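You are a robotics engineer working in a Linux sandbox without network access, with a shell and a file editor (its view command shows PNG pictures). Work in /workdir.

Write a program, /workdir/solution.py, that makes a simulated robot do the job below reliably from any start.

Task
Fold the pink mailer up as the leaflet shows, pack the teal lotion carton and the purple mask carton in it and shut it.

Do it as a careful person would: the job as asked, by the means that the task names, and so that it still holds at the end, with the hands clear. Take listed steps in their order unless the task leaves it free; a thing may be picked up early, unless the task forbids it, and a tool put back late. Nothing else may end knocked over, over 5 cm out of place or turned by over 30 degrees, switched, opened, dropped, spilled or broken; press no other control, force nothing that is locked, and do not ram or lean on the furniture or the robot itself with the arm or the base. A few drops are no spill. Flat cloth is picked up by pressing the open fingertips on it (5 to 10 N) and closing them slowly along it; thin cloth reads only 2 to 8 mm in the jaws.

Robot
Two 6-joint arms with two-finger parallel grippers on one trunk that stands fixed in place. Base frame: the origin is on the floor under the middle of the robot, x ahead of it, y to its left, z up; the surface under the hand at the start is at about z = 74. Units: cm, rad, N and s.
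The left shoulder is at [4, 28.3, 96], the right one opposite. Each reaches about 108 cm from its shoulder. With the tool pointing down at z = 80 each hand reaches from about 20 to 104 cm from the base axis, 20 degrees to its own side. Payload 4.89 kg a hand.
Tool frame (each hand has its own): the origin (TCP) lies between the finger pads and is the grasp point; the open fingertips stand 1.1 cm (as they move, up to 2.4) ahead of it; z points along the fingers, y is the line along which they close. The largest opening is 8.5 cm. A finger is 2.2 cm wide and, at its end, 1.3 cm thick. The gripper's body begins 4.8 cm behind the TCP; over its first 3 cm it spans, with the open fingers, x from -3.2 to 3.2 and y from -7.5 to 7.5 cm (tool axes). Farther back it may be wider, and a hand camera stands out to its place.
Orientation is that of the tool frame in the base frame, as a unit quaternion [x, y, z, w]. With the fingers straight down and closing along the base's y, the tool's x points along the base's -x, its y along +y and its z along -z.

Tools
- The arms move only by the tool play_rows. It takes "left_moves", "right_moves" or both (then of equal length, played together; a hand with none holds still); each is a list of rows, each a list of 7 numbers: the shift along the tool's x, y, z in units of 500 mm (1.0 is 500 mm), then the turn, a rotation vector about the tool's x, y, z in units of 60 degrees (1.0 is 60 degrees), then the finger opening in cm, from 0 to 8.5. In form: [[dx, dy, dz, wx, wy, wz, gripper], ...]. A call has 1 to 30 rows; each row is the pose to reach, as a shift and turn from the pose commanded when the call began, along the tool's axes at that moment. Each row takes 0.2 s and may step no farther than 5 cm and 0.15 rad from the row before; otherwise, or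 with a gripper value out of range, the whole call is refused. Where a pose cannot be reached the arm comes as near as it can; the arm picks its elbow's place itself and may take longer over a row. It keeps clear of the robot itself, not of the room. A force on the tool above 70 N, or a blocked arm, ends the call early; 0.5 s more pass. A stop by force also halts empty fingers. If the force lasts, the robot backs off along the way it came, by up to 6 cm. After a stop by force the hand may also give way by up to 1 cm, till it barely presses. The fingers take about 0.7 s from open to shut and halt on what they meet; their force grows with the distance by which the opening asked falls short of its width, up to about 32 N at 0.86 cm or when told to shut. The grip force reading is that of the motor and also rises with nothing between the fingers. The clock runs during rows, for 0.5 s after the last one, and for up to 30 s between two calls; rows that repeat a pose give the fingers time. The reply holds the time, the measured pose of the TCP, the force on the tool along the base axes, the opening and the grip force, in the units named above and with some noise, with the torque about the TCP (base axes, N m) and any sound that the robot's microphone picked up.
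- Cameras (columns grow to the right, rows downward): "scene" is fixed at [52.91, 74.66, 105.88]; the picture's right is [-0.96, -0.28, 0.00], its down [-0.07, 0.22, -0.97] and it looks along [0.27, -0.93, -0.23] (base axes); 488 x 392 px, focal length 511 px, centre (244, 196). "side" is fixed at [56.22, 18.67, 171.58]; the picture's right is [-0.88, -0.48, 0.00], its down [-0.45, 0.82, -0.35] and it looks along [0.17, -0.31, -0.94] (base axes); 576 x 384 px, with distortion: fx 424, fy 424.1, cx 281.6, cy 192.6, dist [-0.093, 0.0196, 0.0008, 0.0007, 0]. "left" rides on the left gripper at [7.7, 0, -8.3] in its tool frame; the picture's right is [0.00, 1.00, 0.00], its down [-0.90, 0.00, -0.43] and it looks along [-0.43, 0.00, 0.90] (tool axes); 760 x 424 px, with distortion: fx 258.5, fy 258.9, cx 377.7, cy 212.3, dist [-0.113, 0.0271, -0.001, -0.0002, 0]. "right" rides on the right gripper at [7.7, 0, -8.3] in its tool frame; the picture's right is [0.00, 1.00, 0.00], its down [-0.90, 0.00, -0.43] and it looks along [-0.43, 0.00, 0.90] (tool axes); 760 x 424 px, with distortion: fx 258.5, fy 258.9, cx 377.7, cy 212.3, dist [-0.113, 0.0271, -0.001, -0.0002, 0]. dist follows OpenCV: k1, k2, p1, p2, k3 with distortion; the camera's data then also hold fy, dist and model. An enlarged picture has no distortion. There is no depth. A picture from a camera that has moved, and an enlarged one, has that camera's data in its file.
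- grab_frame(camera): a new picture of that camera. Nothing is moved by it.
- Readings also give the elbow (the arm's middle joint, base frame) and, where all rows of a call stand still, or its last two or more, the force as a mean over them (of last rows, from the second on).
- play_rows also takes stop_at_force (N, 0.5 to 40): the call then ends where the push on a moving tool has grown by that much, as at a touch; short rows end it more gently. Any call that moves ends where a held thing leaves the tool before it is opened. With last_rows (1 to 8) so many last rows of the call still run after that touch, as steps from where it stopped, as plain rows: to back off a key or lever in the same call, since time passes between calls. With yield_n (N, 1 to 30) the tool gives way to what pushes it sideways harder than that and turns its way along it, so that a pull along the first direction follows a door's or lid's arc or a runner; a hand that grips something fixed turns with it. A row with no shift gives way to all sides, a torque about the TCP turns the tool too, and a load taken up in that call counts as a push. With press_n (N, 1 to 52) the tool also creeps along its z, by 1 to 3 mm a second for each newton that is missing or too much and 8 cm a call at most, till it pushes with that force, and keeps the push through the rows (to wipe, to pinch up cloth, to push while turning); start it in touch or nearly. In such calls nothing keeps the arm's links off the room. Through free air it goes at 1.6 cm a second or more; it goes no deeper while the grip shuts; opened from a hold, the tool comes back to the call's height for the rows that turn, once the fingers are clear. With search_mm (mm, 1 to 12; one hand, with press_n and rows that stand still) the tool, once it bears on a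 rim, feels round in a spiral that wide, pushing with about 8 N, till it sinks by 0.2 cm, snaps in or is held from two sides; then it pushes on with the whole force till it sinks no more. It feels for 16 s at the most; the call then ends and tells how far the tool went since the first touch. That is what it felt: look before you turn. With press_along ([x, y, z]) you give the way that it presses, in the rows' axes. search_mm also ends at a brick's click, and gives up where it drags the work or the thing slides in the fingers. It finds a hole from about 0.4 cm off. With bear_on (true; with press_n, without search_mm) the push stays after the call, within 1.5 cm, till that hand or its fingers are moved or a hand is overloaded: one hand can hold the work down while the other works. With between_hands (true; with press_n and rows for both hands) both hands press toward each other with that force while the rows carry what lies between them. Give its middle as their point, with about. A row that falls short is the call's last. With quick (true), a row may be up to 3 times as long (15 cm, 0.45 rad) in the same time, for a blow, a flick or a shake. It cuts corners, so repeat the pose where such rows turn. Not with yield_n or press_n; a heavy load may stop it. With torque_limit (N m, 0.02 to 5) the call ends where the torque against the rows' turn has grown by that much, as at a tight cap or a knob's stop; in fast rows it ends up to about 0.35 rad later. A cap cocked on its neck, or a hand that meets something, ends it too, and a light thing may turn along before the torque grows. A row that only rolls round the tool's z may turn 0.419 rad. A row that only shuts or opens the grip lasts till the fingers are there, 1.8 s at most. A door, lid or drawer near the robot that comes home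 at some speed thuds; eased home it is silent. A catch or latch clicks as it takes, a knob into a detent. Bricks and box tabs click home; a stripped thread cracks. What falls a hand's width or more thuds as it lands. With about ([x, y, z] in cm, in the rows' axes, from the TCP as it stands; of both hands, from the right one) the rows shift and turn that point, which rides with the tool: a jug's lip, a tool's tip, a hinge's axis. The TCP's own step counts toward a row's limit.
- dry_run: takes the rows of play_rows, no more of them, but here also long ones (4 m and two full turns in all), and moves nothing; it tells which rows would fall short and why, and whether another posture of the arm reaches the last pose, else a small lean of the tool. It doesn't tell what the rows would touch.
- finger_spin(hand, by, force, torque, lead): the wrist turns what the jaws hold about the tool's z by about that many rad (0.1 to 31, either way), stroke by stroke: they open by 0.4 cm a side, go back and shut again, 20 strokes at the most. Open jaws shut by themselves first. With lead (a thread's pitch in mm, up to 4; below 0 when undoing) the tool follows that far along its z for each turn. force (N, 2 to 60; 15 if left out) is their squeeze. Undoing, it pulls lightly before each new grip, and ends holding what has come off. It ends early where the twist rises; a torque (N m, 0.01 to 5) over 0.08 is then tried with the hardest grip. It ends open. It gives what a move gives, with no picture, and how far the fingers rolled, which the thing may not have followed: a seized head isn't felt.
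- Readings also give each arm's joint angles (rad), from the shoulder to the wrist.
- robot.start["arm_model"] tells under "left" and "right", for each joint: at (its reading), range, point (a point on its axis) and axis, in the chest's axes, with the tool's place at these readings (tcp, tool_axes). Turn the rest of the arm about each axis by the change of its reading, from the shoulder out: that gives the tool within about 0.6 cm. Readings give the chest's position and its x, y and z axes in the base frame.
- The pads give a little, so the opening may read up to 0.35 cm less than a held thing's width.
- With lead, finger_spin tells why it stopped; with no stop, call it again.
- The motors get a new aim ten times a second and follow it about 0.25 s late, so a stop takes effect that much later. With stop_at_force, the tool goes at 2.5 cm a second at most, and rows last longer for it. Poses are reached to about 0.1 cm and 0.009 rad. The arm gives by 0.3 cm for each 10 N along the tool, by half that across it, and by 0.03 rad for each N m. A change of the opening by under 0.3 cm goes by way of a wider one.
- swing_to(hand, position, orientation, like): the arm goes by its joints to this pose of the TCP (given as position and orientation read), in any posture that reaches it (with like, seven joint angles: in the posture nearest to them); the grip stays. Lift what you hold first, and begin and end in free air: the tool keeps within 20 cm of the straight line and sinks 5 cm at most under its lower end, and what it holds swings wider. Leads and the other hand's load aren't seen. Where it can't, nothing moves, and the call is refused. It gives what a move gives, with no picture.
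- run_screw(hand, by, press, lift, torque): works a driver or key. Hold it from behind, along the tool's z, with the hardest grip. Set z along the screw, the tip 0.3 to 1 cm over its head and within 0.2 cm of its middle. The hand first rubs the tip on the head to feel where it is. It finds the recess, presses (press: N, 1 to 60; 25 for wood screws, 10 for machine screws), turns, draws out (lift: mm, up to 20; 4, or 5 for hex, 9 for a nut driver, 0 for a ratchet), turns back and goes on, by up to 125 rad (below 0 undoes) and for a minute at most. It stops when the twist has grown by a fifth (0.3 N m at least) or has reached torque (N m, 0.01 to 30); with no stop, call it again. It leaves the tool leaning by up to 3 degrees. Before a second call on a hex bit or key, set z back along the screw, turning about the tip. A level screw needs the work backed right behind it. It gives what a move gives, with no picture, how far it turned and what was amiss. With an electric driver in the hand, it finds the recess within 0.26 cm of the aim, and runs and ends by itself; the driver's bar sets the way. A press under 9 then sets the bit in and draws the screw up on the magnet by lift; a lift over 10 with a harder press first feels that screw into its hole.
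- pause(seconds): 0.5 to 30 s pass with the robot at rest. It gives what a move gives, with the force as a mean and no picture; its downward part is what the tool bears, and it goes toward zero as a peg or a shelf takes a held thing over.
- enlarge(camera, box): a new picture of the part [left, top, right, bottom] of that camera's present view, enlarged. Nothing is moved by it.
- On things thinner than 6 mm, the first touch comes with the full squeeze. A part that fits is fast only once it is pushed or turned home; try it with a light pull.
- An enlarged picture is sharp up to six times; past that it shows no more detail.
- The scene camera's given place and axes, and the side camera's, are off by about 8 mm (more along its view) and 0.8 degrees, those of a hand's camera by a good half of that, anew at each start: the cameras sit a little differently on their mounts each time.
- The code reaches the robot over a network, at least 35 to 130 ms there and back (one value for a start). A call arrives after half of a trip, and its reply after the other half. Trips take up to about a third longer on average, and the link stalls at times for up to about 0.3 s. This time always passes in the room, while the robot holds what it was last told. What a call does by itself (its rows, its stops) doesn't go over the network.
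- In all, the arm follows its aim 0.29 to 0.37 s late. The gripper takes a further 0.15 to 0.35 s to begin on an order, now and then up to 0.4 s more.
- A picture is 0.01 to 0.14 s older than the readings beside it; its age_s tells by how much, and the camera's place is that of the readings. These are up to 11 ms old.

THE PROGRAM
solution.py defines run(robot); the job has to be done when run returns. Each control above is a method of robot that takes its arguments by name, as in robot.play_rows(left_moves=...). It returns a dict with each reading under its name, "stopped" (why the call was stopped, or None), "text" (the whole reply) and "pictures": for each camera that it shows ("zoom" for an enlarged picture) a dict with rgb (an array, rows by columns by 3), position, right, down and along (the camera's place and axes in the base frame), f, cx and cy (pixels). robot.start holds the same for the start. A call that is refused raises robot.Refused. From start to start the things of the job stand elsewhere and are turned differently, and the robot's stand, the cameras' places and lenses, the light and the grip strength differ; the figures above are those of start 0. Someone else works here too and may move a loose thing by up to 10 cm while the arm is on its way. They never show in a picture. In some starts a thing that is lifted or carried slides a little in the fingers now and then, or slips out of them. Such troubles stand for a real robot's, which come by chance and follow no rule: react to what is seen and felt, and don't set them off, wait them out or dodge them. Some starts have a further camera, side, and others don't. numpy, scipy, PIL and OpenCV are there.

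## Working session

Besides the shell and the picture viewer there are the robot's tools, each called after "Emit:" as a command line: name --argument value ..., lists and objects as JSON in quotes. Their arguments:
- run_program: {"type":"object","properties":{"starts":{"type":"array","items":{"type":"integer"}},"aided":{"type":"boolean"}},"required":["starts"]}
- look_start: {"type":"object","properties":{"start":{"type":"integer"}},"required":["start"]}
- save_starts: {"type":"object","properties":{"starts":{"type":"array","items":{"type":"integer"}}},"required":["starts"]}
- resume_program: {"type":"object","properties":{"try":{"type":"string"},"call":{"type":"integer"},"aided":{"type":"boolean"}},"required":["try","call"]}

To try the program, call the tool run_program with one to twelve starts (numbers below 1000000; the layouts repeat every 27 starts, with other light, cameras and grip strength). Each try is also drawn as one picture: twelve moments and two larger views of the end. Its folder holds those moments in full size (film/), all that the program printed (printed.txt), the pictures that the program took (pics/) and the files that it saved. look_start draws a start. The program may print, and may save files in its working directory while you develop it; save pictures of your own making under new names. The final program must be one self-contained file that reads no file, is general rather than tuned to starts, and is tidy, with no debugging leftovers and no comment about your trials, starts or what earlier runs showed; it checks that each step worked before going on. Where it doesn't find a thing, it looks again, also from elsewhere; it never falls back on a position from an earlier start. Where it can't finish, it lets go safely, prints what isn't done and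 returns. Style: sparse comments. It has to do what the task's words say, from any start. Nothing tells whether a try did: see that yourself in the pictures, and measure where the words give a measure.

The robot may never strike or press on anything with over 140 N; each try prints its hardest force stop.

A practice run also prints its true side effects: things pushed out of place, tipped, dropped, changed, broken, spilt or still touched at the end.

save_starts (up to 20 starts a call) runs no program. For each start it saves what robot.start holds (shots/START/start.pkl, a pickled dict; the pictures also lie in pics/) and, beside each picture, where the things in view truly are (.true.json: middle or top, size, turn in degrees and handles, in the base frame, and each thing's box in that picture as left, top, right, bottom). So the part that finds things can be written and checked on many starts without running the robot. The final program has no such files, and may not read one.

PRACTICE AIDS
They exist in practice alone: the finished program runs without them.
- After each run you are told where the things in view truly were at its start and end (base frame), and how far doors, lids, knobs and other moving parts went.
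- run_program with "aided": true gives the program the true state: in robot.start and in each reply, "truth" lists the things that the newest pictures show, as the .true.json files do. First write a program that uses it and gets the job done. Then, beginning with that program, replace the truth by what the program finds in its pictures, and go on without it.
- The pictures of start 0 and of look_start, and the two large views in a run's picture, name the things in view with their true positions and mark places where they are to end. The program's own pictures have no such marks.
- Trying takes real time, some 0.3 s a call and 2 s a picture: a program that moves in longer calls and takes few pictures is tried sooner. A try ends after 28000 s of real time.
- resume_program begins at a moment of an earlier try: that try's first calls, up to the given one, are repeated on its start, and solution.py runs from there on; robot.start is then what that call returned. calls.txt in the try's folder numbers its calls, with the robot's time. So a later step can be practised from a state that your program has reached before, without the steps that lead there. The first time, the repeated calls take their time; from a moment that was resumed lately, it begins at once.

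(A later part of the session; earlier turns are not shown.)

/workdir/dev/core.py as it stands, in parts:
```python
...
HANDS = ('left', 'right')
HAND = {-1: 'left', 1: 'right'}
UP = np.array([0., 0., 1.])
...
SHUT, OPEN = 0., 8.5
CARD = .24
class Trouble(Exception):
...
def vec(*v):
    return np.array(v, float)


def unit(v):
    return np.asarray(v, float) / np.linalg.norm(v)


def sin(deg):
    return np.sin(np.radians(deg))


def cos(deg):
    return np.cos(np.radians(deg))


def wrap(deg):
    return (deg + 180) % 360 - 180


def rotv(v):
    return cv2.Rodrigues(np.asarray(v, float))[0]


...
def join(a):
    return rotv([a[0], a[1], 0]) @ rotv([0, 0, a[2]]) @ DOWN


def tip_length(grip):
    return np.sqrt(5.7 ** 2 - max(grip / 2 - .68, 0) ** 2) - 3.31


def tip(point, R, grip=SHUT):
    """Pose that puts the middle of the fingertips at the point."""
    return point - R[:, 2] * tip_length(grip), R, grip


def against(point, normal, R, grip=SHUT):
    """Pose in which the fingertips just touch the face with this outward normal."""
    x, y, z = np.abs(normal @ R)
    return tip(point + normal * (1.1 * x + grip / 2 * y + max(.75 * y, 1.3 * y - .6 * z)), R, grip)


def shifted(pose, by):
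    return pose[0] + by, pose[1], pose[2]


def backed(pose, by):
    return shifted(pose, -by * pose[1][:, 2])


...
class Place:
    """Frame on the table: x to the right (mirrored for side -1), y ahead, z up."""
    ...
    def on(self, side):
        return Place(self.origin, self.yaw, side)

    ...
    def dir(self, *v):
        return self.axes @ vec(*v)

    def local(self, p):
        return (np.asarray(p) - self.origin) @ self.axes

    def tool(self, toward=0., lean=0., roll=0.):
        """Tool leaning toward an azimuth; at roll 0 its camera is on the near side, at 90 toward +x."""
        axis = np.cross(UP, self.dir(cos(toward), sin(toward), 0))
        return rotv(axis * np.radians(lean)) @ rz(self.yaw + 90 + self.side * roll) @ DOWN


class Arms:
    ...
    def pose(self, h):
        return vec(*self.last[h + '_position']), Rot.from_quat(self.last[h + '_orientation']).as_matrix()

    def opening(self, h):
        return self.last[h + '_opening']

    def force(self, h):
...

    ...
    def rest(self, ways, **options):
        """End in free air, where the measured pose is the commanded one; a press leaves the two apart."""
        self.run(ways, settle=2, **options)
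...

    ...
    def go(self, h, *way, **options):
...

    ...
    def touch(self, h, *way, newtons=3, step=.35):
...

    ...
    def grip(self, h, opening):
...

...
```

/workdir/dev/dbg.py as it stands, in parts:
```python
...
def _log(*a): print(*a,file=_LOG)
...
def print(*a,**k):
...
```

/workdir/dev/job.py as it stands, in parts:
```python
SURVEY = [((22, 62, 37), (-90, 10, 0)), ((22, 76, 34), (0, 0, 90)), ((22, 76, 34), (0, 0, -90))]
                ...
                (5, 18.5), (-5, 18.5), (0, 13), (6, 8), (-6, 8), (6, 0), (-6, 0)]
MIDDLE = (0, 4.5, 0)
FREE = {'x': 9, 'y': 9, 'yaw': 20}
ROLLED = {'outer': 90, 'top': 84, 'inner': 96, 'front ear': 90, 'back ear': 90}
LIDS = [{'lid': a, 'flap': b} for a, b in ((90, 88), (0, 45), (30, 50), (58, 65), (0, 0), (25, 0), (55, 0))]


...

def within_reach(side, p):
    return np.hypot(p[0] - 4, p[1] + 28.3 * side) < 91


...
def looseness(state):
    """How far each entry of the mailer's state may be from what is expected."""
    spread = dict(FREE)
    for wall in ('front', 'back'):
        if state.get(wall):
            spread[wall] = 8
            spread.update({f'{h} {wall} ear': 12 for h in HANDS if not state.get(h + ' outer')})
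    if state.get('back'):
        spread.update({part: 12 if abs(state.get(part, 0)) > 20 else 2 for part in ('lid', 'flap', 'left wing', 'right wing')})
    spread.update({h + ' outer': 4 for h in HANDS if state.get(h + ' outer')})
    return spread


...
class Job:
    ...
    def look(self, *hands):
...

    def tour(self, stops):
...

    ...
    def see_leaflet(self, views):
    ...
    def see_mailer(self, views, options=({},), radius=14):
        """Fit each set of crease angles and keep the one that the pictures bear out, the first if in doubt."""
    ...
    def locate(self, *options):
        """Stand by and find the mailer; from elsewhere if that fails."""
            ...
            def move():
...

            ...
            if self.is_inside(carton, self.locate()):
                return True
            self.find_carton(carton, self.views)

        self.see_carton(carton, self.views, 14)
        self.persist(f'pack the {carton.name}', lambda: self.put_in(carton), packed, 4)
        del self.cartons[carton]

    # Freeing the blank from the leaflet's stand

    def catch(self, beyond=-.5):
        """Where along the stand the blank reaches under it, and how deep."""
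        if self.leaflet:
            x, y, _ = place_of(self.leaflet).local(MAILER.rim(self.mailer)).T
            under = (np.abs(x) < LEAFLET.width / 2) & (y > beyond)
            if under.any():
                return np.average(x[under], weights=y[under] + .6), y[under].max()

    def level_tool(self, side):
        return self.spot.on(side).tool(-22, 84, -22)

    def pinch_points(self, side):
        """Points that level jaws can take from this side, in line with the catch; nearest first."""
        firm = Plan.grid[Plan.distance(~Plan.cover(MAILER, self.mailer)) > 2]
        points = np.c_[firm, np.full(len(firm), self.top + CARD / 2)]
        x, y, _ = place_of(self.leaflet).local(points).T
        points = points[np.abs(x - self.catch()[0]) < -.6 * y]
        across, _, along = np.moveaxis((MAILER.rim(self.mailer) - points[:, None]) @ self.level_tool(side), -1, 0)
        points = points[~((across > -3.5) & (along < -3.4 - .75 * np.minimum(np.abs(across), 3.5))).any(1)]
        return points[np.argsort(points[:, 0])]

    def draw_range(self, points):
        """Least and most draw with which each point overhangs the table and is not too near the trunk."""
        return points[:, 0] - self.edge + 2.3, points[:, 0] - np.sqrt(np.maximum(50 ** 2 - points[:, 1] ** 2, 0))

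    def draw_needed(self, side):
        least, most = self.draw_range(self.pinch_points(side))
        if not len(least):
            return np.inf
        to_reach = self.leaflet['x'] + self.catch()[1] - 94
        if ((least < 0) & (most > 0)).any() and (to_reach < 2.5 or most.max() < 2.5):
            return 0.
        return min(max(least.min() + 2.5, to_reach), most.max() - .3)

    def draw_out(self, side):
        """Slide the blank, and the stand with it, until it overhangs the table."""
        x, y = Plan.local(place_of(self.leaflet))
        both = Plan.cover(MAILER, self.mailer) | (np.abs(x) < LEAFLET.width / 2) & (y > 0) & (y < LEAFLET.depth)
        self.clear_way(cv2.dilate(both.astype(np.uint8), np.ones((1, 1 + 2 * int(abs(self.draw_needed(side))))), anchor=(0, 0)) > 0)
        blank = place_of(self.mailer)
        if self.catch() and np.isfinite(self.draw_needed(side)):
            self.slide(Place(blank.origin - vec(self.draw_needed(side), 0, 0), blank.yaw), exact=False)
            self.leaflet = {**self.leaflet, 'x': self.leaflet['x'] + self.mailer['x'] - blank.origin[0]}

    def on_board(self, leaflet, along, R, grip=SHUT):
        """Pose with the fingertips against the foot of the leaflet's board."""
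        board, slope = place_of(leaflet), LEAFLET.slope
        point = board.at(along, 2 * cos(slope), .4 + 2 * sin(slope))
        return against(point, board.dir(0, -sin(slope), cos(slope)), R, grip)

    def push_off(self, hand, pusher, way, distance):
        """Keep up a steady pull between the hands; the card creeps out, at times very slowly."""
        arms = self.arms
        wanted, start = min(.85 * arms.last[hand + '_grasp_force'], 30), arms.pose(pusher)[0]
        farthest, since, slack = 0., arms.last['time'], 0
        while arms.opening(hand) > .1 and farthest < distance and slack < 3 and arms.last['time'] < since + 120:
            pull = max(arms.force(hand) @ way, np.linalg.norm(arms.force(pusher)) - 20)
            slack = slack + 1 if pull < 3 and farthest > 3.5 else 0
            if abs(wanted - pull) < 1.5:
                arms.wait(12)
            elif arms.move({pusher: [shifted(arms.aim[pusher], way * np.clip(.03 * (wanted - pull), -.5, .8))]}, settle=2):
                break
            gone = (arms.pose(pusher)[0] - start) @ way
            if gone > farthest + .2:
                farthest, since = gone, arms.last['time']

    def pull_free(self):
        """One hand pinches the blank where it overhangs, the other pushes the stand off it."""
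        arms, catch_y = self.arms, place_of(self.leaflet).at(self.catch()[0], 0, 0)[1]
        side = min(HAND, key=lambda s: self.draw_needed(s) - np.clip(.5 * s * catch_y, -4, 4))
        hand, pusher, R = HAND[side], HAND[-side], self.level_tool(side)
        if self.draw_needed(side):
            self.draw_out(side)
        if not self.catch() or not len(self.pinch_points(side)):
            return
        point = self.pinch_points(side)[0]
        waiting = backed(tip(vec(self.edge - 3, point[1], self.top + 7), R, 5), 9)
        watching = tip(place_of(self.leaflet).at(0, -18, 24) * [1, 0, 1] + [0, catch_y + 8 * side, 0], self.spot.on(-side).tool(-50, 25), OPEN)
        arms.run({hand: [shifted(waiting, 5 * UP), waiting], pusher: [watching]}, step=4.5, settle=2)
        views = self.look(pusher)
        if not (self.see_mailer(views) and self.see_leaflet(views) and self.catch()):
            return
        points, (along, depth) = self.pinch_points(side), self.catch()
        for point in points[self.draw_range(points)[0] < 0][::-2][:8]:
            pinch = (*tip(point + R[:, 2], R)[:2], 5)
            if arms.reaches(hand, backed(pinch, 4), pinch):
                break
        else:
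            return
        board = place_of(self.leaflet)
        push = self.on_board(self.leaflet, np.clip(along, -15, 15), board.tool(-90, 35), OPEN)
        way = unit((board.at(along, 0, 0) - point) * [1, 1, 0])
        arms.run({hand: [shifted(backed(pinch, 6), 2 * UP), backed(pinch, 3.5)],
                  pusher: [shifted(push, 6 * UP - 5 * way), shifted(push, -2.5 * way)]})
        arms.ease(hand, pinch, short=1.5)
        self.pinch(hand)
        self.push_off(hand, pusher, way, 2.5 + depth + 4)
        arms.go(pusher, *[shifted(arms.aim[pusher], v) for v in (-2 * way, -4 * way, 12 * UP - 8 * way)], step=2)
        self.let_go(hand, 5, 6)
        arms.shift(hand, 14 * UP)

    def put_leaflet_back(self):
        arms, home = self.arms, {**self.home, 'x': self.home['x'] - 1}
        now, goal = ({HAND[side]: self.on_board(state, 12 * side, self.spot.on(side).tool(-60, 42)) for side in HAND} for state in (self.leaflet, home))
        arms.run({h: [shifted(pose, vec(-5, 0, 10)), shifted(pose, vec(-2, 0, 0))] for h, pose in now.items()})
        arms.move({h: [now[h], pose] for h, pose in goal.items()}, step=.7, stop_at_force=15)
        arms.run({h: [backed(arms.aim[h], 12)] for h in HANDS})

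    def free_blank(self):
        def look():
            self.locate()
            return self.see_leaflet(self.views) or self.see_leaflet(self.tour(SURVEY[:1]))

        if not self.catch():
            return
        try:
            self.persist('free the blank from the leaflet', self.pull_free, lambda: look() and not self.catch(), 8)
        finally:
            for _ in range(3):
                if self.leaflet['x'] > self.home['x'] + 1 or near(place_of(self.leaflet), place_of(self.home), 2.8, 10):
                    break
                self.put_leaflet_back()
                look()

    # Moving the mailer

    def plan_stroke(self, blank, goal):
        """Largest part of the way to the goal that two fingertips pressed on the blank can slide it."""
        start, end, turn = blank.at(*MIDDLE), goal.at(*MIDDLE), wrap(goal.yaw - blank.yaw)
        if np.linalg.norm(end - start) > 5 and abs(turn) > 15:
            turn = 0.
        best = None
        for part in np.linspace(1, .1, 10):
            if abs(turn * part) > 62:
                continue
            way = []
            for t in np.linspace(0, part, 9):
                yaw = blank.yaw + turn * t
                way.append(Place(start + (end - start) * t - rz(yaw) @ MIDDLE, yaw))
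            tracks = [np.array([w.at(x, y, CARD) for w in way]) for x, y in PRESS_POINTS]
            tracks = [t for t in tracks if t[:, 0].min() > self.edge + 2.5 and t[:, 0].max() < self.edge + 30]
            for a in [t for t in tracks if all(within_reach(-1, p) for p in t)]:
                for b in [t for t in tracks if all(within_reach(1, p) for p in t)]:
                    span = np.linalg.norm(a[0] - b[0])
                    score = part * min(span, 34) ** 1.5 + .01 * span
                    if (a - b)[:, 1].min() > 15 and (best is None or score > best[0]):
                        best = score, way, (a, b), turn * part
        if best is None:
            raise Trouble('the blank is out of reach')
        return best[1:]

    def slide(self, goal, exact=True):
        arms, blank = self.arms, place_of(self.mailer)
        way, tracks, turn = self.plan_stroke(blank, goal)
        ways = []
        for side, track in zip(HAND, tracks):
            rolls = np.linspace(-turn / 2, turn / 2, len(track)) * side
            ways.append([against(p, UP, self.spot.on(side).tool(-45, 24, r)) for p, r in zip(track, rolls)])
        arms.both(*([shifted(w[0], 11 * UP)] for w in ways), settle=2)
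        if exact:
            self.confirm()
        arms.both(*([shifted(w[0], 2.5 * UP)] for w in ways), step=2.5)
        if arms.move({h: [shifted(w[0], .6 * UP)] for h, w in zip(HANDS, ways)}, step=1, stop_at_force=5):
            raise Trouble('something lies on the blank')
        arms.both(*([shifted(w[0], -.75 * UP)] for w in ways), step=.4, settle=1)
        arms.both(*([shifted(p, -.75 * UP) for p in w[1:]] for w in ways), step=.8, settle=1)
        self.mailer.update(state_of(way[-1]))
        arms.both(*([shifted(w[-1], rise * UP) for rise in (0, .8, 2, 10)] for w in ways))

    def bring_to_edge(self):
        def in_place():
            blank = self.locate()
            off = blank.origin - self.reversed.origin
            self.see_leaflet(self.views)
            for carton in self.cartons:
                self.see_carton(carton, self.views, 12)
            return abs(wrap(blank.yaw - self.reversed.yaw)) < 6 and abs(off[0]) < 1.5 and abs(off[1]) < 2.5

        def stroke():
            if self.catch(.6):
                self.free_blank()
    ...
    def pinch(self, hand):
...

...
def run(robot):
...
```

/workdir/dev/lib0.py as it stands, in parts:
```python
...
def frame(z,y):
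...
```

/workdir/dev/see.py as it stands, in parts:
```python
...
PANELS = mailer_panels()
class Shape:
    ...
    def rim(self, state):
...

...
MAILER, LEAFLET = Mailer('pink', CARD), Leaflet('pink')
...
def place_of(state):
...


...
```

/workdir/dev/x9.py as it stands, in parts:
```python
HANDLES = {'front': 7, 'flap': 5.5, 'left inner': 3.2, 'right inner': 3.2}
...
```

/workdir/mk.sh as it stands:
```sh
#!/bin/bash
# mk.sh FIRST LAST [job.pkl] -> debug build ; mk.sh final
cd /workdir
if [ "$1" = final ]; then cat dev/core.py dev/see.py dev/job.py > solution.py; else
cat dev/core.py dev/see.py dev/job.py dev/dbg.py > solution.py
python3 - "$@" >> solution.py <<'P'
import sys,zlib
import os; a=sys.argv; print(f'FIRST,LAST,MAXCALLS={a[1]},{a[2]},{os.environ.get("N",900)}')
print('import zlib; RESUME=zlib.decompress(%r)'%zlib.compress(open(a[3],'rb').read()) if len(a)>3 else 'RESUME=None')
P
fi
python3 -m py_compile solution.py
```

```bash
cd /workdir && cp dev/job.py dev/job_v54.py && python3 - <<'P'
s=open('dev/job.py').read()
a=s.index("    # Freeing the blank from the leaflet's stand"); b=s.index("    # Moving the mailer")
new='''    # Freeing the blank from the leaflet's stand

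    def catch(self, beyond=-.5):
        """Where along the stand the blank reaches under it, and how deep."""
        if self.leaflet:
            x, y, _ = place_of(self.leaflet).local(MAILER.rim(self.mailer)).T
            under = (np.abs(x) < LEAFLET.width / 2) & (y > beyond)
            if under.any():
                depth = y[under].max()
                ends = x[under & (y > min(.2, depth - .1)) & ((y < 1.2) | (np.abs(x) > LEAFLET.width / 2 - .7))]
                return (ends.min() + ends.max()) / 2 if len(ends) else x[under].mean(), depth

    def catch_point(self):
        return place_of(self.leaflet).at(self.catch()[0], 0, 0)

    def crease(self, wall):
        """Frame on the middle of a wall's crease, its y pointing into the blank."""
        blank, (_, point, (x, y), _) = place_of(self.mailer), PANELS[wall]
        return Place(blank.at(*point, CARD / 2), blank.yaw + np.degrees(np.arctan2(x, -y)))

    def far_wall(self):
        def merit(crease):
            return crease.dir(0, 1, 0) @ (unit(self.catch_point() - crease.origin) + vec(.5, 0, 0))

        return max(HANDLES, key=lambda wall: merit(self.crease(wall)))

    def handle(self, wall, slant):
        """Point of the crease from which a pull is square to it, as far as the board allows with this slant."""
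        crease = self.crease(wall)
        x, y, _ = crease.local(self.catch_point())
        skew = wrap(self.leaflet['yaw'] - crease.yaw)
        x += y * np.tan(np.radians(np.clip(skew - np.clip(skew, -slant, slant), -45, 45)))
        return Place(crease.at(np.clip(x, -HANDLES[wall], HANDLES[wall]), 0, 0), crease.yaw)

    def see_both(self):
        self.locate()
        return self.see_leaflet(self.views) or self.see_leaflet(self.tour(SURVEY[:1]))

    def draw_out(self, wall):
        """Slide the blank, and the stand with it, until the wall overhangs the table."""
        for _ in range(6):
            handle = self.handle(wall, 10 if wall == 'front' else 25)
            draw = handle.at(0, -3.4, 0)[0] + abs(handle.dir(1.1, 0, 0)[0]) + .5 - self.edge
            _log('  NOTE draw', wall, round(draw, 1))
            if draw < 0:
                return handle
            blank = place_of(self.mailer)
            self.slide(Place(blank.origin - vec(1.05 * draw + 1.8, 0, 0), blank.yaw), exact=False)
            self.leaflet['x'] += (self.mailer['x'] - blank.origin[0]) / 2
            if not self.see_both():
                raise Trouble('the leaflet is not seen')
            if not self.catch():
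                return None
        raise Trouble('the blank does not slide')

    def take_wall(self, wall, frame):
        """Bend the overhanging wall upright and seat the fingertips in its crease, where it cannot pull out."""
        arms, hand = self.arms, HAND[frame.side]
        before = on_wall(frame, 3, .2, 50, OPEN)
        arms.go(hand, shifted(before, 10 * UP), before)
        arms.go(hand, on_wall(frame, .4, .2, 50, OPEN), on_wall(frame, .6, 1.5, 50, 7.5), on_wall(frame, 1.4, 2, 50), step=.7, settle=2)
        arms.grip(hand, SHUT)
        shift = vec(STOP_REACH - self.catch_point()[0], 0, 0)
        seat = Place(np.maximum(frame.origin + shift, [self.edge + 2.5, -99, 0]), frame.yaw, frame.side)
        arms.go(hand, on_wall(frame, 0, 3.4, 90), on_wall(seat, 0, 3.4, 90), step=1, turn=.1)
        self.pinch(hand)
        arms.go(hand, on_wall(seat, 0, 3.4, 90, .9), settle=2)
        arms.go(hand, on_wall(seat, 0, -.15, 90, .9), step=.5, settle=2)
        self.pinch(hand)
        arms.go(hand, on_wall(seat, 0, .4, 100), shifted(on_wall(frame, 0, .4, 100), shift), step=1, turn=.1)
        self.mailer.update({wall: 100, 'x': self.mailer['x'] + shift[0]})
        self.leaflet['x'] += shift[0]

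    def regrip(self, frame):
        arms, hand = self.arms, HAND[frame.side]
        across = frame.local(arms.aim[hand][0] + arms.aim[hand][1][:, 2] * tip_length(SHUT))[0]
        wide = on_wall(frame, .7, .6, 85, 8)
        arms.go(hand, shifted(wide, frame.dir(across, 0, 0)), settle=3)
        arms.go(hand, wide, on_wall(frame, 0, .2, 90), step=1.5, settle=1)
        self.pinch(hand)
        arms.go(hand, on_wall(frame, 0, .3, 100), turn=.1)

    def on_board(self, leaflet, along, R, grip=SHUT, height=2.):
        """Pose with the fingertips against the foot of the leaflet's board."""
        board, slope = place_of(leaflet), LEAFLET.slope
        point = board.at(along, height * cos(slope), .4 + height * sin(slope))
        return against(point, board.dir(0, -sin(slope), cos(slope)), R, grip)

    def set_stop(self, side):
        """Both open fingertips stand against the board, astride the catch."""
        arms, board, hand = self.arms, place_of(self.leaflet), HAND[side]
        normal = board.dir(0, -sin(LEAFLET.slope), cos(LEAFLET.slope))
        R = rotv(normal * np.radians(-22 * side)) @ board.tool(-90, 6)
        stop = self.on_board(self.leaflet, np.clip(self.catch()[0], -15.5, 15.5), R, OPEN, 3)
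        arms.go(hand, shifted(stop, board.dir(0, -2.5, 3)), shifted(stop, board.dir(0, -2, 0)))
        arms.touch(hand, shifted(stop, board.dir(0, 2, 0)), newtons=6, step=.5)

    def strain(self, hand, way, depth):
        """Pull steadily. The card creeps out, often very slowly, and a slanting pull also creeps along the wall."""
        arms = self.arms
        start, until, wait, gone = arms.aim[hand], arms.last['time'] + 200, 1, 0
        along = [float(v) for v in way @ start[1]]
        t0, out = arms.last['time'], []
        for newtons in [25, 40] + [50] * 60:
            stopped = arms.move({hand: [arms.aim[hand]]}, settle=7, press_n=newtons, press_along=along, bear_on=True)
            before, gone = gone, (arms.pose(hand)[0] - start[0]) @ way
            oth = HAND[1 if hand == 'left' else -1]
            out.append(f"t{arms.last['time'] - t0:.0f} {gone:.2f} A{-arms.force(hand) @ way:.0f},{arms.force(hand) @ start[1][:, 0]:.0f} g{arms.opening(hand):.2f} M{arms.last[hand + '_moment'][2]:.1f} B{arms.force(oth) @ way:.0f},{arms.force(oth)[2]:.0f}")
            if stopped or not .1 < arms.opening(hand) < 1 or gone > depth + 5 or gone > 3.5 and arms.force(hand) @ way > -12:
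                break
            if abs(arms.last[hand + '_moment'][2]) > .55 or abs(arms.force(hand) @ start[1][:, 0]) > 12:
                until = min(until, arms.last['time'] + 50)
            if arms.last['time'] > until:
                break
            wait = min(2 * wait, 24) if gone - before < .5 else max(wait / 2, 1)
            arms.wait(wait)
        _log('  TIP', ' | '.join(out), stopped or '')

    def watch(self, side):
        """Ease off and look at blank and stand while this side's hand holds the wall."""
        arms, hand, other = self.arms, HAND[side], HAND[-side]
        board = place_of(self.leaflet).on(-side)
        high = tip(board.at(12 - side * self.catch()[0], -11, 15), board.tool(-45, 25), OPEN)
        way = [backed(arms.aim[other], 4), high] if arms.opening(other) > 6 else [high]
        arms.rest({hand: [shifted(arms.aim[hand], .3 * board.dir(0, 1, 0))], other: way})
        views = self.look()
        if not (self.see_mailer(views) and self.see_leaflet(views)):
            raise Trouble('the blank and the stand are not both seen')

    def pull_free(self):
        """One hand holds the blank by the wall opposite the catch and pulls; the other keeps the stand from following."""
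        arms, wall = self.arms, self.far_wall()
        handle = self.draw_out(wall)
        if not handle:
            return
        side = 1 if handle.dir(0, 1, 0)[1] > 0 else -1
        hand = HAND[side]
        self.take_wall(wall, handle.on(side))
        for attempt in range(16):
            self.watch(side)
            at = self.crease(wall).local(arms.aim[hand][0] + arms.aim[hand][1][:, 2] * tip_length(SHUT))
            _log('  NOTE held', hand, 't', round(arms.last['time']), at.round(1), 'skew', round(wrap(self.leaflet['yaw'] - self.crease(wall).yaw)), self.catch() and self.crease(wall).local(self.catch_point()).round(1))
            if not self.catch() or arms.last['time'] > TMAX:
                break
            if attempt:
                self.regrip(self.handle(wall, 25).on(side))
            self.set_stop(-side)
            self.strain(hand, unit((arms.aim[hand][0] - self.catch_point()) * [1, 1, 0]), self.catch()[1])
        x, y, _ = place_of(self.leaflet).local(MAILER.rim(self.mailer)).T
        gap = max(-y[np.abs(x) < LEAFLET.width / 2 + 2].max(initial=-20) - 1.5, 0)
        shift = vec(np.clip(self.edge + 4 - arms.aim[hand][0][0], 0, gap), 0, 0)
        arms.shift(hand, shift, step=1.5)
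        self.mailer.update({wall: 55, 'x': self.mailer['x'] + shift[0]})
        arms.grip(hand, 8)
        arms.shift(hand, 12 * UP)

    def put_leaflet_back(self):
        arms, home = self.arms, {**self.home, 'x': self.home['x'] - 1}
        now, goal = ({HAND[side]: self.on_board(state, 12 * side, self.spot.on(side).tool(-60, 42)) for side in HAND} for state in (self.leaflet, home))
        arms.run({h: [shifted(pose, vec(-5, 0, 10)), shifted(pose, vec(-2, 0, 0))] for h, pose in now.items()})
        arms.move({h: [now[h], pose] for h, pose in goal.items()}, step=.7, stop_at_force=15)
        arms.run({h: [backed(arms.aim[h], 12)] for h in HANDS})
        self.leaflet = home

    def free_blank(self):
        if not self.catch():
            raise SystemExit('FREE at once')
        try:
            self.pull_free()
        except Trouble as t:
            raise SystemExit(str(t))
        self.see_both()
        raise SystemExit('caught' if self.catch() else 'FREE')

'''
s=s[:a]+new+s[b:]
s=s.replace("MIDDLE = (0, 4.5, 0)\n","MIDDLE = (0, 4.5, 0)\nHANDLES = {'front': 6, 'flap': 5, 'left inner': 3, 'right inner': 3}\nSTOP_REACH = 89\nTMAX = 800\n")
s=s.replace("def within_reach(",'''def on_wall(frame, out, up, tilt, grip=SHUT):
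    """Pose with the jaws astride a wall that stands at this tilt on the frame's x axis."""
    return (*tip(frame.at(0, -out, up), frame.tool(-90, 90 - tilt, 90))[:2], grip)


def within_reach(''')
s=s.replace("""    spread.update({h + ' outer': 4 for h in HANDS if state.get(h + ' outer')})
""","""    spread.update({h + ' outer': 4 for h in HANDS if state.get(h + ' outer')})
    spread.update({h + ' inner': 10 for h in HANDS if state.get(h + ' inner') and not state.get(h + ' outer')})
""")
open('dev/job.py','w').write(s)
P
N=500 ./mk.sh 0 1 && python3 - <<'P'
import os; os.chdir('/workdir')
exec(open('dev/core.py').read())
b=Place([0,0,0],-90); n=b.dir(0,-sin(61),cos(61))
for side in (-1,1):
    R=rotv(n*np.radians(-22*side))@b.tool(-90,6); print(side,'back',(-R[:,2]).round(2),'y.n',R[:,1]@n)
P
```

```text
-1 back [-0.13  0.31  0.94] y.n -5.488810889499323e-17
1 back [-0.13 -0.31  0.94] y.n -5.613419356752242e-17
```

```bash
cd /workdir; ls; wc -l dev/core.py dev/see.py dev/job.py solution.py; cat mk.sh; cat tl.sh; ls runs | tail -5
```

```text
__pycache__
c1.py
c2.py
chk.py
ck2.py
clr.py
dev
geo.py
last.sh
lay.py
leaflets.pkl
lg.sh
m.png
m1.png
m1_1.png
m1_2.png
m2.png
mk.sh
mock.py
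mont.py
mx.sh
o27.py
ortho.py
pics
reach.py
rel.py
runs
shots
solution.py
st.sh
start0
summ.py
t1.py
t10.py
t11.py
t12.py
t13.py
t14.py
t15.py
t16.py
t17.py
t2.py
t3.py
t4.py
t5.py
t6.py
t7.py
t8.py
t9.py
tb.py
tl.sh
v1.py
vt.py
wl.sh
   221 dev/core.py
   327 dev/see.py
   942 dev/job.py
  1566 solution.py
  3056 total
#!/bin/bash
# mk.sh FIRST LAST [job.pkl] -> debug build ; mk.sh final
cd /workdir
if [ "$1" = final ]; then cat dev/core.py dev/see.py dev/job.py > solution.py; else
cat dev/core.py dev/see.py dev/job.py dev/dbg.py > solution.py
python3 - "$@" >> solution.py <<'P'
import sys,zlib
import os; a=sys.argv; print(f'FIRST,LAST,MAXCALLS={a[1]},{a[2]},{os.environ.get("N",900)}')
print('import zlib; RESUME=zlib.decompress(%r)'%zlib.compress(open(a[3],'rb').read()) if len(a)>3 else 'RESUME=None')
P
fi
python3 -m py_compile solution.py
#!/bin/bash
# tl.sh RUN starts... -> short experiment log
r=$1; shift; for s in "$@"; do echo == $s; grep -h "TIP\|LEAF\|NOTE\|STOP\|PRINT" /workdir/runs/${r}_start$s/log.txt | python3 -c "
import sys,os,numpy as np
for l in sys.stdin:
    l=' '.join(l.split())
    if l.startswith('TIP'):
        p=l[4:].split(' | '); k=sorted(set(np.linspace(0,len(p)-1,int(os.environ.get('K',9))).astype(int))); print('  TIP',len(p),' | '.join(p[i] for i in k))
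    elif 'STOP' in l: print('  ',' '.join(l.split()[:3]),l[l.index('STOP'):][:90])
    else: print(l[:120])
"; done
057_start14
057_start17
057_start18
057_start22
057_start4
```

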